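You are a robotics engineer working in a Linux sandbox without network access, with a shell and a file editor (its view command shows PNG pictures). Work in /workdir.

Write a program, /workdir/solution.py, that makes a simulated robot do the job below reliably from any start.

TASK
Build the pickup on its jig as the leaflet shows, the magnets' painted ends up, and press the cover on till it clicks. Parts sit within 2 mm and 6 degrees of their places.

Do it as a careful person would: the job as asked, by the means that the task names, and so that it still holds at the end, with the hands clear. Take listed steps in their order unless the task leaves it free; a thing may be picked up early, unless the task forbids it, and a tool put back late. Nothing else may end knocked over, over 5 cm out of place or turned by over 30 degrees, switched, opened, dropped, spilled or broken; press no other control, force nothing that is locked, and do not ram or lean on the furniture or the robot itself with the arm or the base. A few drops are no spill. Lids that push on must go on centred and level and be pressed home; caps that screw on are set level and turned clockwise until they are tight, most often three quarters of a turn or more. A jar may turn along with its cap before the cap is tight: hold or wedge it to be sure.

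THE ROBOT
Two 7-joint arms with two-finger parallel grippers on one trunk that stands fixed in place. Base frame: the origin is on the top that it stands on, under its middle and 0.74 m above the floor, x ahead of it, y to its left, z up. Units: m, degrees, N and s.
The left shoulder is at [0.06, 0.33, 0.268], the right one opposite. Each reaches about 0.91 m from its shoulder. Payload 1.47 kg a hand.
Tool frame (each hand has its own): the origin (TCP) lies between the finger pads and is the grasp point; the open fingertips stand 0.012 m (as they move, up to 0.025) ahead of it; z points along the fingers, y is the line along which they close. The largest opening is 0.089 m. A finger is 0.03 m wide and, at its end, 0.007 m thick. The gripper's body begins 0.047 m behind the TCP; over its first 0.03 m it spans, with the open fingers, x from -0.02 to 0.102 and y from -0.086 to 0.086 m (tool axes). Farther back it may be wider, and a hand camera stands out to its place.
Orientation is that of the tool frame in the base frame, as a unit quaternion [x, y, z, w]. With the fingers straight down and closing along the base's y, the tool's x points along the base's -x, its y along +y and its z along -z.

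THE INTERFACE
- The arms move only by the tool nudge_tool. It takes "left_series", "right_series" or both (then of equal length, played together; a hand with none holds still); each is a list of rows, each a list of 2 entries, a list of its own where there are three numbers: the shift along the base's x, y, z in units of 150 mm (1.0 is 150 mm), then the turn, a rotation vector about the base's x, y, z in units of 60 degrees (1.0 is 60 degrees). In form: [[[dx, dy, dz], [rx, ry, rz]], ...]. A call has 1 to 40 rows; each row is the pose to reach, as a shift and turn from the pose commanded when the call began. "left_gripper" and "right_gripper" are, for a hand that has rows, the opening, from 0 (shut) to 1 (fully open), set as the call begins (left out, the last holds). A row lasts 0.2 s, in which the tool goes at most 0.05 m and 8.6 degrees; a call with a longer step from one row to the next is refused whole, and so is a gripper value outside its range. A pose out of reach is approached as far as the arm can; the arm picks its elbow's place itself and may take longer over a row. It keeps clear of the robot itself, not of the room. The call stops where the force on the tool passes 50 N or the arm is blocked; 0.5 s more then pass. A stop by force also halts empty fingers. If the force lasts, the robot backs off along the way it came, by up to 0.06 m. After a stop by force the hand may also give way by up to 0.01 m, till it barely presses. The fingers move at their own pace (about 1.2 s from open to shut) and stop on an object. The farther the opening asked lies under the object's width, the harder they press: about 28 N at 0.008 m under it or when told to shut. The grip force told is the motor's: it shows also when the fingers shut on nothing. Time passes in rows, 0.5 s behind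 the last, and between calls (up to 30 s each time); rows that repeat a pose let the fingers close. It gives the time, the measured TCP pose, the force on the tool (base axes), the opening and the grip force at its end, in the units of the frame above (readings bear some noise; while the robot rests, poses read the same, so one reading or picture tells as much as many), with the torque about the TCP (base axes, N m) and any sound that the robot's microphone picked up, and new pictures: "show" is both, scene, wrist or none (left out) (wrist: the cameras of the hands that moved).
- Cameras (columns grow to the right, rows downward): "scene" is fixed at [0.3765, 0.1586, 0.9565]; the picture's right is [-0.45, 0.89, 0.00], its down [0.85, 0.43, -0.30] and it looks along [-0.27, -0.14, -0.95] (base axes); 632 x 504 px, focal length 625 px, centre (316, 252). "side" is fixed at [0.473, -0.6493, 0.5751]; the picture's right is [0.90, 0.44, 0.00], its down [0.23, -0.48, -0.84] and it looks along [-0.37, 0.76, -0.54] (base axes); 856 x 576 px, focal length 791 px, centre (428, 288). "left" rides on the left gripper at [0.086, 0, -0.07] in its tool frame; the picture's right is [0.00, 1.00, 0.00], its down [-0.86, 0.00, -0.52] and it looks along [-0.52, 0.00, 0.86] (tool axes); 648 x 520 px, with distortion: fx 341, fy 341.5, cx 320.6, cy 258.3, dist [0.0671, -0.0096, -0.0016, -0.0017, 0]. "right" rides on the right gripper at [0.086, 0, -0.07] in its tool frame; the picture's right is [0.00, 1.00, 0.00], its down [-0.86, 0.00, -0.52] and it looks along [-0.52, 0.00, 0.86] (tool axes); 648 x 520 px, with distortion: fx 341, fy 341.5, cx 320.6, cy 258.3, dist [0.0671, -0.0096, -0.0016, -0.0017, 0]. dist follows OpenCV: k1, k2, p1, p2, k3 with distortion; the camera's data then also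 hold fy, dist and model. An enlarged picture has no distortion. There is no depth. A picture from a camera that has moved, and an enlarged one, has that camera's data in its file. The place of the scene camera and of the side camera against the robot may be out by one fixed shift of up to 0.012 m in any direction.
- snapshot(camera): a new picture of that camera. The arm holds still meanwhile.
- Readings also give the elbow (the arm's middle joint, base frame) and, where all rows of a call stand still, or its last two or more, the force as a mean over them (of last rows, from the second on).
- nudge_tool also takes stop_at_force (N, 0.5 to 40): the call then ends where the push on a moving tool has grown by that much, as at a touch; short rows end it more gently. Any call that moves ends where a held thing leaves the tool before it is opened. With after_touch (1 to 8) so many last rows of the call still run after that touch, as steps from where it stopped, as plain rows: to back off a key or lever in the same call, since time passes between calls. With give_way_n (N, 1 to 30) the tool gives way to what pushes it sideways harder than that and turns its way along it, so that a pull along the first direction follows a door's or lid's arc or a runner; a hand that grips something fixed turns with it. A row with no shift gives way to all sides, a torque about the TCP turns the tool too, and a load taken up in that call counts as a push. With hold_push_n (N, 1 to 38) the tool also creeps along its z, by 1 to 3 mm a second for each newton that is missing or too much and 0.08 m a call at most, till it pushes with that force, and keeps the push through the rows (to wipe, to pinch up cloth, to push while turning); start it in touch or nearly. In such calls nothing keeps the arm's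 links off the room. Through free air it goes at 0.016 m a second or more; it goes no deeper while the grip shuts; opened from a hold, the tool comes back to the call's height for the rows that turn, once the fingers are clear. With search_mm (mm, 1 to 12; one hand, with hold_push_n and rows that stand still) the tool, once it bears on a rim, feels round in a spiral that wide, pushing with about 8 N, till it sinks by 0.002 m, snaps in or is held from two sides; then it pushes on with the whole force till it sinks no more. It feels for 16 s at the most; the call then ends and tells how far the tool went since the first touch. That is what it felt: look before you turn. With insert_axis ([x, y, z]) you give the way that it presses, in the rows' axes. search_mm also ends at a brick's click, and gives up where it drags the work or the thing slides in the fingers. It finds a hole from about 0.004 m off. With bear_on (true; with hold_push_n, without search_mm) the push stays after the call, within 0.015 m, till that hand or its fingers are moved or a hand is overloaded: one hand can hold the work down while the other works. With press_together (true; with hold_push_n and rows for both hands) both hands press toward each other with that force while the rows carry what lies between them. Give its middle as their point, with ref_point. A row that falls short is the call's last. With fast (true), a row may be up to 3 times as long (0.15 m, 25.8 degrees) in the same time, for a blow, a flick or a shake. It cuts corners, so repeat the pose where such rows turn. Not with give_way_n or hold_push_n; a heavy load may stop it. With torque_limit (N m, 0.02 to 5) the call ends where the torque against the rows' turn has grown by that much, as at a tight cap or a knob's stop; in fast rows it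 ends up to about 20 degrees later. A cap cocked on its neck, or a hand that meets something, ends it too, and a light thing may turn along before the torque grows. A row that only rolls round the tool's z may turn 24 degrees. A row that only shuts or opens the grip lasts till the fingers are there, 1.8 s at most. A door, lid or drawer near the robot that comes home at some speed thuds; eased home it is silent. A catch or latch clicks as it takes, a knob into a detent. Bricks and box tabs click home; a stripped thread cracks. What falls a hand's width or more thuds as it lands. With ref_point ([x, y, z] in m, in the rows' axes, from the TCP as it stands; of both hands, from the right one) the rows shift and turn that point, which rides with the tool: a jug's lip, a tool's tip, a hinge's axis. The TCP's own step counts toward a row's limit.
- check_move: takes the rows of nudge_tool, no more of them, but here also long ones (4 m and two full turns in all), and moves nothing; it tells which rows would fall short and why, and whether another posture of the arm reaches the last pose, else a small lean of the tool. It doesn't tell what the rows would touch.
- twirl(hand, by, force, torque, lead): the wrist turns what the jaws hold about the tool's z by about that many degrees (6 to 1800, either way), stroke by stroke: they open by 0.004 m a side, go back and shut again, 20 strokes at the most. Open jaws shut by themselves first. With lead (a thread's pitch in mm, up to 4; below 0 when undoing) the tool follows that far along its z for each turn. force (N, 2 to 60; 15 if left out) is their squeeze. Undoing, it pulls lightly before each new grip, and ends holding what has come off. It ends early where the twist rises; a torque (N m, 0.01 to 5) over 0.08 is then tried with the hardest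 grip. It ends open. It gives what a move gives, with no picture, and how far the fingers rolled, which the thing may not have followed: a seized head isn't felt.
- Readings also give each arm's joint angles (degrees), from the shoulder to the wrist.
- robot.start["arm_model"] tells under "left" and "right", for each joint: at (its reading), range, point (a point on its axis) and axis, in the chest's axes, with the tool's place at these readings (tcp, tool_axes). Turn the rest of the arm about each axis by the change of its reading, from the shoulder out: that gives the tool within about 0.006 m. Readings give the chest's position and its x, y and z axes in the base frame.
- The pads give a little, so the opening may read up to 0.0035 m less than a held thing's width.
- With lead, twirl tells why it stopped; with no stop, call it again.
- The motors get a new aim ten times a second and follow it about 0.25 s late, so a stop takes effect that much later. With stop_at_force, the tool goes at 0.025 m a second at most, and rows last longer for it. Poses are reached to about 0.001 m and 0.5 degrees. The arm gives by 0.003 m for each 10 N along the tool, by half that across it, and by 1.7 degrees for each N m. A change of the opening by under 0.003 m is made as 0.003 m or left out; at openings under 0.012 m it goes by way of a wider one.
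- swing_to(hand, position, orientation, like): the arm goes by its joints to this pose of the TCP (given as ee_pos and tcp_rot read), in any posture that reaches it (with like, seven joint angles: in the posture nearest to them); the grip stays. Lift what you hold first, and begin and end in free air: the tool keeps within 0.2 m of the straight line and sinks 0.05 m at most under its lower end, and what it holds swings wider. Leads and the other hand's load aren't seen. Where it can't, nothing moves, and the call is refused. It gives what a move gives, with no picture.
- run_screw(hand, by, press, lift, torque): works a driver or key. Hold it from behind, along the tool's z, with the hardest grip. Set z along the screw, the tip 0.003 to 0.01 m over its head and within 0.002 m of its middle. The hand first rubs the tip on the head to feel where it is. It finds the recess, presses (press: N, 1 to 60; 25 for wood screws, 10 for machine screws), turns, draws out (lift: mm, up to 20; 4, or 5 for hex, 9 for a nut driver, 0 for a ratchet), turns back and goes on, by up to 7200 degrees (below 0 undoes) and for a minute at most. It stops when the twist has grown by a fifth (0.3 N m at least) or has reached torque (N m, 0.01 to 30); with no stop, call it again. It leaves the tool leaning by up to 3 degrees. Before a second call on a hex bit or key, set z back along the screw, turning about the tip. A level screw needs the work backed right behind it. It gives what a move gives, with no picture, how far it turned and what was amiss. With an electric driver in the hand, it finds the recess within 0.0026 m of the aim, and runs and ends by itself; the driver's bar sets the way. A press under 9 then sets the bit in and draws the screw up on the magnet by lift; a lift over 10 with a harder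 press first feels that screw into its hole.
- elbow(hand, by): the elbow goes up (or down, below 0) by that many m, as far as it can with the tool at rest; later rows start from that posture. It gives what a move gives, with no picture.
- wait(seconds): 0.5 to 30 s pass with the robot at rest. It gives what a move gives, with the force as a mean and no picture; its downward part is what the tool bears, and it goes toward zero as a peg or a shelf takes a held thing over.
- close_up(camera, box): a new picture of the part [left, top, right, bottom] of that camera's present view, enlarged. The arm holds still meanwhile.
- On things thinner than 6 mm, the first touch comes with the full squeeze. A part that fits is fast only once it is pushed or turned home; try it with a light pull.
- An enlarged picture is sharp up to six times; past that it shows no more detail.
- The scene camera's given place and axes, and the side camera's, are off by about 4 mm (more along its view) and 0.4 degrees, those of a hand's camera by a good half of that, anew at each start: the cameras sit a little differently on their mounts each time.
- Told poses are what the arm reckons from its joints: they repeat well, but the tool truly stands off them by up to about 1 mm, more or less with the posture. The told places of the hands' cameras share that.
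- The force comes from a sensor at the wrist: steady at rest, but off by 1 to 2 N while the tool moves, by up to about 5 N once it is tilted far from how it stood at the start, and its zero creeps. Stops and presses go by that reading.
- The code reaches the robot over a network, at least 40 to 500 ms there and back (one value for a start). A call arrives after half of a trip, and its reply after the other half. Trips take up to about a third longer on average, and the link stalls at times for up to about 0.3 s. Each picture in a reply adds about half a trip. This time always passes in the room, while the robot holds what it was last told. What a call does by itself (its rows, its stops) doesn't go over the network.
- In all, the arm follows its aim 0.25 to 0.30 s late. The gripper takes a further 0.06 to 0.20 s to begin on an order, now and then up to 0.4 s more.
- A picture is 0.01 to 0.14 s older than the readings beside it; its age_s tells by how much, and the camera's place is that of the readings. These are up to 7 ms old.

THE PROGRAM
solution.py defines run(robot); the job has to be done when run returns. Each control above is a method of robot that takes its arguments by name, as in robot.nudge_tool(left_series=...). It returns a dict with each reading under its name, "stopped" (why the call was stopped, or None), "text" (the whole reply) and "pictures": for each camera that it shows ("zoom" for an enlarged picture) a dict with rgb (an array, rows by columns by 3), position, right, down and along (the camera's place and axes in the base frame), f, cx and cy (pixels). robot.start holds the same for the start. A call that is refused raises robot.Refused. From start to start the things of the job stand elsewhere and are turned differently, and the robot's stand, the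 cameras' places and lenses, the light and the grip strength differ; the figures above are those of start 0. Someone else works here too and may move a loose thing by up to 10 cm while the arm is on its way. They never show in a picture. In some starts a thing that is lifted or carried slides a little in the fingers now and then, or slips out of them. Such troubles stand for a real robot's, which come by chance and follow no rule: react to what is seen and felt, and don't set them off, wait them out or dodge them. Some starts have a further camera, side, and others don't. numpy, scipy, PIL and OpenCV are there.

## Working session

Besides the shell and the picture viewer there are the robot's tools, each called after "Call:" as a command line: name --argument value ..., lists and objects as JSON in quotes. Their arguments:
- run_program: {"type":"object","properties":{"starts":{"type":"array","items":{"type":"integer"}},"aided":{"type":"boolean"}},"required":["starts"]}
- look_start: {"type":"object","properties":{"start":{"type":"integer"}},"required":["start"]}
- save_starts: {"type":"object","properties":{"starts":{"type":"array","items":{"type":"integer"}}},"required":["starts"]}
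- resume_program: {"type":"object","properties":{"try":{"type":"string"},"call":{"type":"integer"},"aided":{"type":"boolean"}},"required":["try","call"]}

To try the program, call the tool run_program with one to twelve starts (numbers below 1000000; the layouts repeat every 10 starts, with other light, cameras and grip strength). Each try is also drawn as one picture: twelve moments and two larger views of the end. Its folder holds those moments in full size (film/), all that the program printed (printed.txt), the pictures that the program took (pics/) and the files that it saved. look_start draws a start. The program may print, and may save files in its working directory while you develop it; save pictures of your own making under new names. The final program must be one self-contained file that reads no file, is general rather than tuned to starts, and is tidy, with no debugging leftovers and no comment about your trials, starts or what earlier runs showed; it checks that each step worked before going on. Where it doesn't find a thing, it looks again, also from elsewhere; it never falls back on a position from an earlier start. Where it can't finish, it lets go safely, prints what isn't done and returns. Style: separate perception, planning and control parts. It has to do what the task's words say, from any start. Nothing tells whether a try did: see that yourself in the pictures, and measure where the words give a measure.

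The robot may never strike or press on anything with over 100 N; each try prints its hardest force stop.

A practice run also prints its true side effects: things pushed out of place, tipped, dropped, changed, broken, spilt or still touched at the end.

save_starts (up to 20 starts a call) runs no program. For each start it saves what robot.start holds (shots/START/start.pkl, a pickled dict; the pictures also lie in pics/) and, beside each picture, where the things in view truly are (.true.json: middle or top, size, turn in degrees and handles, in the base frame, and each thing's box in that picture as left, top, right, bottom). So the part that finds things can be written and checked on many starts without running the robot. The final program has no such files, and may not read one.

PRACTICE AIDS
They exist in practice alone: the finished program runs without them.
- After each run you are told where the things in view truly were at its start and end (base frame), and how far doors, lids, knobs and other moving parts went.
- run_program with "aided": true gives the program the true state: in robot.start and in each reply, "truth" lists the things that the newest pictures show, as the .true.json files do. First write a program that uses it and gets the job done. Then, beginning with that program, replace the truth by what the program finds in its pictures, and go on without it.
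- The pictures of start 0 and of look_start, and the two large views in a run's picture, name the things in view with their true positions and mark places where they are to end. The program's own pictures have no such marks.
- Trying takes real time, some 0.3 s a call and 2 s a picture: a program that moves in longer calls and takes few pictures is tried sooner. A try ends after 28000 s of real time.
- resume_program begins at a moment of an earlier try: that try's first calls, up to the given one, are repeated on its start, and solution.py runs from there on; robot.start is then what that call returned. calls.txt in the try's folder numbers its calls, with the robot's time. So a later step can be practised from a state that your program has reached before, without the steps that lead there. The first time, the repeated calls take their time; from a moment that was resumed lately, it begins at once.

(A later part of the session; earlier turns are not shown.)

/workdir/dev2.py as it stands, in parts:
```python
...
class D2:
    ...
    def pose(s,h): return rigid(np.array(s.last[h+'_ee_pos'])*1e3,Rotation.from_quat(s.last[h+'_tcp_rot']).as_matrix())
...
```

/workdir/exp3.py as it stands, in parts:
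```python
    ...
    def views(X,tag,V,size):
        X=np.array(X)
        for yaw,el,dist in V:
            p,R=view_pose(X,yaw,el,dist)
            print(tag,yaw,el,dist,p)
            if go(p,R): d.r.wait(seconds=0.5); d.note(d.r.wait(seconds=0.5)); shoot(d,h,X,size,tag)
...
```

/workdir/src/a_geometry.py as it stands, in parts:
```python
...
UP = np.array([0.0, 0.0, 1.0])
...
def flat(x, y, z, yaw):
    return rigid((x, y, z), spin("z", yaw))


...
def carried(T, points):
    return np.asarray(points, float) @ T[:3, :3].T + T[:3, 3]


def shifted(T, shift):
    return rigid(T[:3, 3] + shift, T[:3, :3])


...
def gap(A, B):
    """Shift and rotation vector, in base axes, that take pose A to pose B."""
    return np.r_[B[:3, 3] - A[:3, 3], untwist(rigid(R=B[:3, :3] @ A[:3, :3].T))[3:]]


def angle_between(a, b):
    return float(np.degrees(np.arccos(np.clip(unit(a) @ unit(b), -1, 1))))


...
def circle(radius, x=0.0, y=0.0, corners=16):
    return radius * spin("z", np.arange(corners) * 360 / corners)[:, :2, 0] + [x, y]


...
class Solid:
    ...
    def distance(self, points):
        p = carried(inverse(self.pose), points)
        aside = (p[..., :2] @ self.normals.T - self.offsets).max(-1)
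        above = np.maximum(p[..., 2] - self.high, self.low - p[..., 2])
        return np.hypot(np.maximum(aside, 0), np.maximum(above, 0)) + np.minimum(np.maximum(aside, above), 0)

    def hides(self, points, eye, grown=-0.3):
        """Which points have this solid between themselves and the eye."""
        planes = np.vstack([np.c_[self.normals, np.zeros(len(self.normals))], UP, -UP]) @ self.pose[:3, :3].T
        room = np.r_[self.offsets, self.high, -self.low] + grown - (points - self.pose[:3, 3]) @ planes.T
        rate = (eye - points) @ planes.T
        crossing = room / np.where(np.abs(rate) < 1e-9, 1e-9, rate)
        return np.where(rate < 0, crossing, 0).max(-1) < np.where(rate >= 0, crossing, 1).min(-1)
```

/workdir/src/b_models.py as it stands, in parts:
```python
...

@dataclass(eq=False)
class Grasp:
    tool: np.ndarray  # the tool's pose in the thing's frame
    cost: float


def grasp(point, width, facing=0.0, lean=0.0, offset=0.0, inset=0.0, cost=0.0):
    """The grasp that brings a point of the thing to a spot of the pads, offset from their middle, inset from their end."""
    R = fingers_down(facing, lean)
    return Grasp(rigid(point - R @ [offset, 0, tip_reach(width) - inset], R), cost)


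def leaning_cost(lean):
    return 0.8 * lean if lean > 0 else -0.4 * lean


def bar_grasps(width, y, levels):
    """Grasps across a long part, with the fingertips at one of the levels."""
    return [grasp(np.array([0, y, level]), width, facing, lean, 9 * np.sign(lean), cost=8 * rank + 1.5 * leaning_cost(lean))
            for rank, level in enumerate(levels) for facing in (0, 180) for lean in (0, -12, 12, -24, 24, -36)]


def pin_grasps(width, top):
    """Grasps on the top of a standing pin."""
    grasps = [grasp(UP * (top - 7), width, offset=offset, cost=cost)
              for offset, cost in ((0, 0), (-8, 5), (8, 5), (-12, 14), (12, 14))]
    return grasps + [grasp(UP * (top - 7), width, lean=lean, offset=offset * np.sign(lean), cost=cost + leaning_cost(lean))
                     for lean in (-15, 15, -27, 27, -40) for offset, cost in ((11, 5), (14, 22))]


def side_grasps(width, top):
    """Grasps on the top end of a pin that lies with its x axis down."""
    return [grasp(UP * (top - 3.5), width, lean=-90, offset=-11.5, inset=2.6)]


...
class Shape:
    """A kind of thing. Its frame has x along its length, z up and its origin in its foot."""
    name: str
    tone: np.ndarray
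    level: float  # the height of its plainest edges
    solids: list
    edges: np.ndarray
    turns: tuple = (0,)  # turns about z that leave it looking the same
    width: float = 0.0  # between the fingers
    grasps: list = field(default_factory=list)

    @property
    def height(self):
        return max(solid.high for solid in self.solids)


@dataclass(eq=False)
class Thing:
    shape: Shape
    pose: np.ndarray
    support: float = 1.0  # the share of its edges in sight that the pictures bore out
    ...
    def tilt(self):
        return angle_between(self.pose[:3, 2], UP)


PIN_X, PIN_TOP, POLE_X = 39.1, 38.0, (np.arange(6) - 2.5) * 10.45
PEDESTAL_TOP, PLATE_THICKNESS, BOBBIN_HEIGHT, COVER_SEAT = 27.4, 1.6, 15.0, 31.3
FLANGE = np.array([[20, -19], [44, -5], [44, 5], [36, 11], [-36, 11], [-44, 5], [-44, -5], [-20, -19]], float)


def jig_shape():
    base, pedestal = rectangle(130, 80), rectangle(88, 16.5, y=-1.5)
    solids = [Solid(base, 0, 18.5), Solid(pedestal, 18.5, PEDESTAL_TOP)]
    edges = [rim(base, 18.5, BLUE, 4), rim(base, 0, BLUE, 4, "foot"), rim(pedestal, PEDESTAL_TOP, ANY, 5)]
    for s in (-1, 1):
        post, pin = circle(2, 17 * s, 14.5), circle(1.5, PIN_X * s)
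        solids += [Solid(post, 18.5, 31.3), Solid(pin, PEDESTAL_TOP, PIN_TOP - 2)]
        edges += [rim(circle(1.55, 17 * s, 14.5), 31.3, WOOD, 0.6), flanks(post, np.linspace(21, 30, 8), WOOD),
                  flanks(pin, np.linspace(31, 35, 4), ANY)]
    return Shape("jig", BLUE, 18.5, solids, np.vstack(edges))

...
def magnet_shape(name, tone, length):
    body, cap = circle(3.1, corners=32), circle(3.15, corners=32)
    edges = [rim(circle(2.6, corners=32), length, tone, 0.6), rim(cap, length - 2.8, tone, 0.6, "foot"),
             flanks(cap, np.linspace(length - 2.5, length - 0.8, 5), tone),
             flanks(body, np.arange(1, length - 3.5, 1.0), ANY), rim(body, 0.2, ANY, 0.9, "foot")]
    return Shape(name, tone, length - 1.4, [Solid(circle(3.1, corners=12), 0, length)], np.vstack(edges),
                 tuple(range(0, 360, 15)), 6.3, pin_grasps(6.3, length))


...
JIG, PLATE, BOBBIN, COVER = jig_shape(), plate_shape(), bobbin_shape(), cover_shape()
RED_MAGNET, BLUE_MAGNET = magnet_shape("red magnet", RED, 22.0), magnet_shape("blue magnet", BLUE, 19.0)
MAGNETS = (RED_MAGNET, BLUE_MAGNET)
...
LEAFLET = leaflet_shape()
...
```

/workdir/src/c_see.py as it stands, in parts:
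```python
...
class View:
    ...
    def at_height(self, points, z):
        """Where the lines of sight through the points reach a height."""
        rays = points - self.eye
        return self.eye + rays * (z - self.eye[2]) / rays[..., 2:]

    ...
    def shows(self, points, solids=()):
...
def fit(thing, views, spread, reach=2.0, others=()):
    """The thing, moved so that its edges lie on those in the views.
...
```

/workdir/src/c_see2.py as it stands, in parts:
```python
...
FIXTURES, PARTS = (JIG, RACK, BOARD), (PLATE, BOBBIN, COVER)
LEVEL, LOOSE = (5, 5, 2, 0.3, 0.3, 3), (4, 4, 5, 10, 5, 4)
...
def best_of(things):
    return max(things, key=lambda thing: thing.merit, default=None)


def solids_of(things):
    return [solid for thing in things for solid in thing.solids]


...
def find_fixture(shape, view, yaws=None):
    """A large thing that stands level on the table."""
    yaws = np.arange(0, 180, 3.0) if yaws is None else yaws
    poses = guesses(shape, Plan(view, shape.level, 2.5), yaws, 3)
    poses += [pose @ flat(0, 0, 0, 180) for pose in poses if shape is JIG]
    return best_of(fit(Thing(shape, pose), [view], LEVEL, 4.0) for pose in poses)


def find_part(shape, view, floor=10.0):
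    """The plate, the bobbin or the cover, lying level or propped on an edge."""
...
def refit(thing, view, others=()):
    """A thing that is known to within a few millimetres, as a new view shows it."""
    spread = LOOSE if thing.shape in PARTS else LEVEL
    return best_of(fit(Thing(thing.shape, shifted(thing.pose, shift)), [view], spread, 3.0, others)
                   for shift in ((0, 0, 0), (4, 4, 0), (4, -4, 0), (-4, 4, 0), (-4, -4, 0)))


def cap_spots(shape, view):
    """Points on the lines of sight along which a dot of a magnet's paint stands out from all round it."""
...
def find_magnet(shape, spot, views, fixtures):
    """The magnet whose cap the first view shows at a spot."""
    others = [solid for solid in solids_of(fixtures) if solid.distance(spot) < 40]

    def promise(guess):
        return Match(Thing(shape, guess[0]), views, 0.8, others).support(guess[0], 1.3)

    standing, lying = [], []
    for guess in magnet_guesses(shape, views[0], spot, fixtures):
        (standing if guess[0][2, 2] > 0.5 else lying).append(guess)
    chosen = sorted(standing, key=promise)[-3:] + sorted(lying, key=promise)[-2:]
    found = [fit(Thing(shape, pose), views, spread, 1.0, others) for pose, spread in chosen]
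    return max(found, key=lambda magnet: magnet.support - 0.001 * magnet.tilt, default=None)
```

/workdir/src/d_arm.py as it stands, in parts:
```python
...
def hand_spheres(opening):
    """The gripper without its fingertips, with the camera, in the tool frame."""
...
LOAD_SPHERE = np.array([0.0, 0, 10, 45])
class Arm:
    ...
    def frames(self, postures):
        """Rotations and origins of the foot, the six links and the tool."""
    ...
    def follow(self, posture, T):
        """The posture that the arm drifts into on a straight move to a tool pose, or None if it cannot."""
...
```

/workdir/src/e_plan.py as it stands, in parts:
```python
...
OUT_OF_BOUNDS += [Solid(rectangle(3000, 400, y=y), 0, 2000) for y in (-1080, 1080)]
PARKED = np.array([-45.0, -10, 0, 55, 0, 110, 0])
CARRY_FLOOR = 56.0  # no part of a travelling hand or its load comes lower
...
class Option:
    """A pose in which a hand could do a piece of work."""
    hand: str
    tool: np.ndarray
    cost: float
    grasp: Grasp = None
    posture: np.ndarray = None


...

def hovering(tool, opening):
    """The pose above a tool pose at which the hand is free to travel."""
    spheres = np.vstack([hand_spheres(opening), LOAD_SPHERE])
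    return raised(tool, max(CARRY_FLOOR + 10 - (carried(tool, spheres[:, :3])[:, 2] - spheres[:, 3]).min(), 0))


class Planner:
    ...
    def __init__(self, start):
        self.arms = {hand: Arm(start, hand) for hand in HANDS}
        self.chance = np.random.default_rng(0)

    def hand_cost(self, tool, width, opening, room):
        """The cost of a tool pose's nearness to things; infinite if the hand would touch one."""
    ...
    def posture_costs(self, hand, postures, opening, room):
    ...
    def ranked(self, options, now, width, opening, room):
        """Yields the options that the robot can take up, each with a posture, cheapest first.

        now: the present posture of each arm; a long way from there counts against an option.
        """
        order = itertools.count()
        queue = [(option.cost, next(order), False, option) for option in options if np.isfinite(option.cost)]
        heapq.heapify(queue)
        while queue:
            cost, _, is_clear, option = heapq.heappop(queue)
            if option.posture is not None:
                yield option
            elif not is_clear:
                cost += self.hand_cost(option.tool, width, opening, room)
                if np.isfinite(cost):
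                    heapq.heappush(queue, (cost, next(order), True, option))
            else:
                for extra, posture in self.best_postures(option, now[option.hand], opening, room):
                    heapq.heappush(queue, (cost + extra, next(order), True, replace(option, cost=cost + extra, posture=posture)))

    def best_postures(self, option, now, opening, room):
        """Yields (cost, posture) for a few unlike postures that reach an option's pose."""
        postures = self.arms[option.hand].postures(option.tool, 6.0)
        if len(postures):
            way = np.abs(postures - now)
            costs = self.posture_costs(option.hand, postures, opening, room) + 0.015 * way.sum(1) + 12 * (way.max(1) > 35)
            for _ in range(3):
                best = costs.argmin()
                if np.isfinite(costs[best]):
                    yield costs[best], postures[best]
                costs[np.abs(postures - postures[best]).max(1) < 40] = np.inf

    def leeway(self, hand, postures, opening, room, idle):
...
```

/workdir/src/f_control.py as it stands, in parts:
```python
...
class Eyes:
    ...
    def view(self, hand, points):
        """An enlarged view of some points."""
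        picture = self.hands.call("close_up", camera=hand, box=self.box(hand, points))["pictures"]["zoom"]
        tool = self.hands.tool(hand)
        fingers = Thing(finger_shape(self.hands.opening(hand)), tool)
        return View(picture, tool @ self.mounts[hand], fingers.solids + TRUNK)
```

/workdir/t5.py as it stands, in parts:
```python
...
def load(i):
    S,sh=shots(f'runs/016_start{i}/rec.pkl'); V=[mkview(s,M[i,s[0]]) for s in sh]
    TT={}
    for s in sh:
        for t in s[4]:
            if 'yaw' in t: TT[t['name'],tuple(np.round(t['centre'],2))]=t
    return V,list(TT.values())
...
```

```bash
cd /workdir && python3 - <<'E'
import re
def sub(path, a, b, n=1):
    s=open(path).read(); assert a in s, (path, a); open(path,'w').write(s.replace(a,b,n))

# ---- models: the steps of the leaflet
open('src/b_models.py','a').write('''

@dataclass(eq=False)
class Step:
    """A part and its seat in the jig's frame. Lifts are heights of the part above its seat."""
    name: str
    shape: Shape
    seat: np.ndarray
    mouth: float  # the lift at which it meets what it goes on or into
    caught: float  # under this lift it is surely on or in
    aim: float  # the lift down to which the hand takes it


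BOBBIN_SEAT = PEDESTAL_TOP + PLATE_THICKNESS
POLES = [(2, RED_MAGNET), (3, RED_MAGNET), (1, BLUE_MAGNET), (4, BLUE_MAGNET), (0, BLUE_MAGNET), (5, BLUE_MAGNET)]
STEPS = [Step("base plate", PLATE, flat(0, 0, PEDESTAL_TOP, 0), PIN_TOP - PEDESTAL_TOP, 7.0, -0.5),
         Step("bobbin", BOBBIN, flat(0, 0, BOBBIN_SEAT, 0), PIN_TOP - BOBBIN_SEAT, 4.0, -0.5),
         *[Step(f"{shape.name} in hole {i + 1}", shape, flat(POLE_X[i], 0, BOBBIN_SEAT, 0), BOBBIN_HEIGHT, 12.0, 7.0)
           for i, shape in POLES],
         Step("cover", COVER, flat(0, 0, COVER_SEAT, 0), BOBBIN_SEAT + RED_MAGNET.height - COVER_SEAT, 4.0, 0.0)]
''')
sub('src/b_models.py','''    grasps: list = field(default_factory=list)

    @property
    def height(self):
        return max(solid.high for solid in self.solids)
''','''    grasps: list = field(default_factory=list)

    @property
    def height(self):
        return max(solid.high for solid in self.solids)

    @property
    def opening(self):
        """How far the fingers open to go round it."""
        return self.width + (7 if self.width < 10 else 10)
''')
sub('src/b_models.py','''        return angle_between(self.pose[:3, 2], UP)
''','''        return angle_between(self.pose[:3, 2], UP)

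    @property
    def lies(self):
        return self.tilt > 45

    @property
    def corners(self):
        return carried(self.pose, [(x, y, z) for solid in self.shape.solids for x, y in solid.outline
                                   for z in (solid.low, solid.high)])

    def grasps(self):
        """Yields (tool pose, grasp) for all ways of taking it."""
        if self.lies:
            yield from ((self.pose @ g.tool, g) for g in self.shape.side_grasps)
        else:
            yield from ((self.pose @ flat(0, 0, 0, turn) @ g.tool, g) for g in self.shape.grasps for turn in self.shape.turns)
''')
sub('src/b_models.py','''    grasps: list = field(default_factory=list)
''','''    grasps: list = field(default_factory=list)
    side_grasps: list = field(default_factory=list)
''')
sub('src/b_models.py','6.3, pin_grasps(6.3, length))','6.3, pin_grasps(6.3, length), side_grasps(6.3, length))')

sub('src/c_see2.py','key=lambda magnet: magnet.support - 0.001 * magnet.tilt,','key=lambda magnet: magnet.support - 0.012 * np.sqrt(magnet.tilt),')

# ---- planner
sub('src/e_plan.py','PARKED = np.array([-45.0, -10, 0, 55, 0, 110, 0])','PARKED = np.array([90.0, -30, 0, 40, 0, 110, 0])')
sub('src/e_plan.py','''    """A pose in which a hand could do a piece of work."""
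    hand: str
    tool: np.ndarray
    cost: float
    grasp: Grasp = None
    posture: np.ndarray = None
''','''    """A pose in which a hand could do a piece of work, and the shift that takes it clear of the work."""
    hand: str
    tool: np.ndarray
    cost: float
    way_out: np.ndarray = 0 * UP
    thing: Thing = None
    grasp: Grasp = None
    posture: np.ndarray = None  # the arm's, while it hovers above

    @property
    def close(self):
        return shifted(self.tool, self.way_out)

    @property
    def hover(self):
        return hovering(self.close)
''')
sub('src/e_plan.py','way_out: np.ndarray = 0 * UP','way_out: tuple = (0, 0, 0)')
sub('src/e_plan.py','''def hovering(tool, opening):''','''def hovering(tool):''')
sub('src/e_plan.py','np.vstack([hand_spheres(opening), LOAD_SPHERE])\n    return raised','np.vstack([hand_spheres(40.0), LOAD_SPHERE])\n    return raised')
sub('src/e_plan.py','''        self.chance = np.random.default_rng(0)
''','''        self.chance = np.random.default_rng(0)
        self.shunned = []  # options that came to nothing
''')
sub('src/e_plan.py','''                cost += self.hand_cost(option.tool, width, opening, room)
                if np.isfinite(cost):
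''','''                cost += self.hand_cost(option.tool, width, opening, room) + 40 * self.failures_like(option)
                if np.isfinite(cost) and np.isfinite(self.hand_cost(option.hover, width, opening, room)):
''')
sub('src/e_plan.py','''    def best_postures(self, option, now, opening, room):
        """Yields (cost, posture) for a few unlike postures that reach an option's pose."""
        postures = self.arms[option.hand].postures(option.tool, 6.0)
        if len(postures):
            way = np.abs(postures - now)
            costs = self.posture_costs(option.hand, postures, opening, room) + 0.015 * way.sum(1) + 12 * (way.max(1) > 35)
            for _ in range(3):
                best = costs.argmin()
                if np.isfinite(costs[best]):
                    yield costs[best], postures[best]
                costs[np.abs(postures - postures[best]).max(1) < 40] = np.inf
''','''    def failures_like(self, option):
        gaps = [gap(failed.tool, option.tool) for failed in self.shunned if failed.hand == option.hand]
        return sum(np.linalg.norm(way[:3]) < 25 and np.linalg.norm(way[3:]) < 20 for way in gaps)

    def best_postures(self, option, now, opening, room):
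        """Yields (cost, posture) for a few unlike postures that reach an option's pose."""
        postures = self.arms[option.hand].postures(option.tool, 6.0)
        if len(postures):
            way = np.abs(postures - now)
            costs = self.posture_costs(option.hand, postures, opening, room) + 0.015 * way.sum(1) + 12 * (way.max(1) > 35)
            for _ in range(3):
                best = costs.argmin()
                if np.isfinite(costs[best]):
                    yield costs[best], postures[best]
                costs[np.abs(postures - postures[best]).max(1) < 40] = np.inf
''')
sub('src/e_plan.py','''            if option.posture is not None:
                yield option
''','''            if option.posture is not None:
                above = self.arms[option.hand].follow(option.posture, option.hover)
                if above is not None and np.isfinite(self.posture_costs(option.hand, above[None], opening, room)[0]):
                    yield replace(option, posture=above)
''')
E
cat > src/c_see3.py <<'E'


# ======================================================================================
# Perception: what is known to be on the table
# ======================================================================================

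def locate(shape, view):
    return find_fixture(shape, view) if shape in FIXTURES else find_part(shape, view)


class Bench:
    """The things that stand or lie about, and the steps that are built on the jig."""

    def __init__(self):
        self.things, self.built = [], []

    def all(self, *shapes):
        return [thing for thing in self.things if thing.shape in shapes]

    def one(self, shape):
        return best_of(self.all(shape))

    def swap(self, old, new):
        self.things = [thing for thing in self.things if thing not in old] + new

    def seated(self, step):
        return Thing(step.shape, self.one(JIG).pose @ step.seat)

    def assembly(self):
        return [self.seated(step) for step in self.built] if self.all(JIG) else []

    def solids(self, *without):
        return solids_of(thing for thing in self.things + self.assembly() if thing not in without)

    def solids_near(self, thing):
        return [solid for solid in self.solids(thing) if solid.distance(thing.middle) < 80]

    def wanted(self):
        """The shapes of the parts that are still to be built, one for each."""
        return [step.shape for step in STEPS if step not in self.built]

    def search(self, view):
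        """Looks all over a view for the fixtures and the larger parts."""
        for shape in FIXTURES + tuple(shape for shape in PARTS if shape in self.wanted()):
            found = locate(shape, view)
            if found.merit > 0.55:
                self.swap(self.all(shape), [best_of(self.all(shape) + [found])])

    def review(self, view):
        """Brings the things that a view shows up to date."""
        for thing in self.all(*FIXTURES, *PARTS):
            if view.frames(thing.corners).mean() > 0.3:
                found = refit(thing, view, self.solids_near(thing))
                if found.support < 0.6:
                    found = best_of([found, locate(thing.shape, view)])
                if found.merit > 0.55:
                    self.swap([thing], [found])
        found = [find_magnet(shape, spot, [view], self.all(*FIXTURES)) for shape in MAGNETS for spot in self.spots(shape, view)]
        found = [magnet for magnet in found if magnet and magnet.support > 0.3]
        stale = [magnet for magnet in self.all(*MAGNETS) if self.should_show(magnet, view)
                 or any(np.linalg.norm(magnet.cap - new.cap) < 10 for new in found if new.shape is magnet.shape)]
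        self.swap(stale, found)

    def spots(self, shape, view):
        """The dots of a magnet's paint in a view, but for those that are printed or belong to the pickup."""
        blinds = solids_of(self.all(LEAFLET) + [part for part in self.assembly() if part.shape in MAGNETS])
        return [spot for spot in cap_spots(shape, view)
                if not any(solid.hides(view.at_height(spot, 0)[None], view.eye, 3.0)[0] for solid in blinds)]

    def should_show(self, magnet, view):
        around = magnet.cap + np.c_[circle(12, corners=8), np.zeros(8)]
        return view.shows(around, self.solids_near(magnet)).all()

    def measure(self, thing, views):
        """A thing as a close view and some wider ones show it; None if they don't."""
        if thing.shape in MAGNETS:
            spots = [spot for spot in self.spots(thing.shape, views[0])
                     if np.linalg.norm(views[0].at_height(spot, thing.cap[2]) - thing.cap) < 8]
            found = best_of(filter(None, (find_magnet(thing.shape, spot, views, self.all(*FIXTURES)) for spot in spots)))
        else:
            found = fit(thing, views, LOOSE, 2.0)
        return found if found and found.support > 0.45 else None
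E
python3 - <<'E'
def sub(path, a, b, n=1):
    s=open(path).read(); assert a in s, (path, a); open(path,'w').write(s.replace(a,b,n))
sub('/workdir/src/b_models.py','''    @property
    def tilt(self):''','''    @property
    def cap(self):
        return carried(self.pose, UP * self.shape.level)

    @property
    def tilt(self):''')
E
python3 - <<'E'
import pickle,glob
seen=set()
for f in glob.glob('/workdir/runs/*/rec.pkl'):
    try: S,L=pickle.load(open(f,'rb'))
    except Exception as e: continue
    for n,k,r in L:
        if isinstance(r,dict) and r.get('stopped'): seen.add((n,r['stopped'][:150]))
        elif isinstance(r,str): seen.add((n,r[:200]))
for s in sorted(seen): print(s)
E
grep -h -i -E "stopp|heard|felt|search" runs/*/printed.txt | cut -c1-260 | sort | uniq | shuf -n 14 --random-source=lib.py
```

```text
('swing_to', 'stopped (left hand): the arm was blocked; the commanded pose is now the measured one')
('swing_to', 'stopped (left hand): the force on the tool passed its limit at 50 N (the readings are from after the stop); the commanded pose is now the measured one')
('swing_to', 'stopped (left hand): the force on the tool passed its limit at 51 N (the readings are from after the stop); the commanded pose is now the measured one')
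move r [167.8  25.8  82.1] err [ -0.2  -1.8 -13.1   0.8   0.2   0.8] stopped in row 3 (right hand): it sank and bears again, or is held fro F [-0.3, 0.7, 0.4] w 0.0063 26.7 120.4 [] {}
   >> ["stopped in row 6 (right hand): the force on the tool changed by as much as was asked; the commanded pose now lies on the row's line, as far along as the tool got"]
stopped in row 10 (right hand): the force on the tool changed by as much as was asked; the commanded pose now lies on the row's line, as far along as the tool got
move r [166.8  30.6  66.6] err [ 0.  -0.2  8.   0.   0.   0. ] stopped in row 7 (right hand): the force on the tool changed by as muc F [0.0, -0.7, 0.7] w 0.0 21.2 146.5 [] {}
{'stopped': None, 'text': 'right hand would fall short: row 12, 13, 14, 15, 16, 17, 18, 19, 20, 21, 22, 23, 24 (row 12: joint 2, 7 at its end (1 is at the shoulder); short by 0.013 m and 6.0 degrees; no clear posture reaches the last pose from here)', 'right h
   >> [] ['stopped', 'text', 't', 'truth', 'pictures']
{'stopped': None, 'text': 'every row is in reach', 'every row is in reach': '', 'truth': [{'name': 'copper base plate', 'centre': [0.108, 0.179, 0.018], 'size': [0.088, 0.03, 0.002], 'yaw': -92.0, 'tilt': 0, 'foot_top_z': [0.017, 0.019]}, {'name': 'wound bobbi
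   >> ["stopped in row 5 (right hand): the force on the tool changed by as much as was asked; the commanded pose now lies on the row's line, as far along as the tool got"] ['stopped', 'text', 't', 'stopped in row 5 (right hand)', 'truth', 'pictures']
dict_keys(['stopped', 'text', '5.27 times; it has an f, cx and cy of its own', 'pictures'])
   >> ["stopped in row 8 (right hand): the force on the tool changed by as much as was asked; the commanded pose now lies on the row's line, as far along as the tool got"]
move r [168.2  25.9  80.1] err [-0.4 -0.1  2.   0.2 -0.  -0.2] stopped in row 3 (right hand): the force on the tool changed by as muc F [0.2, -0.3, -0.4] w 0.0063 27.5 113.2 [] {}
{'stopped': None, 'text': "right hand would fall short: row 11, 12 (row 11: the arm would meet the robot's body; short by 0.033 m and 6.0 degrees; no clear posture reaches the last pose from here)", 'right hand would fall short': "row 11, 12 (row 11: the arm w
move r [167.   29.9  59. ] err [ 0.2  1.  12.9  0.   0.2  0.2] stopped in row 9 (right hand): the force on the tool changed by as muc F [0.1, 0.1, 0.5] w 0.0195 27.8 148.8 [] {}
move r [176.6 176.2  39. ] err [ 8.1 -8.3  9.5  0.2 -0.3  2.4] stopped in row 1 (right hand): the held thing left the tool; the comma F [0.2, -0.9, 2.2] w 0.0 20.4 36.4 [] {}
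```

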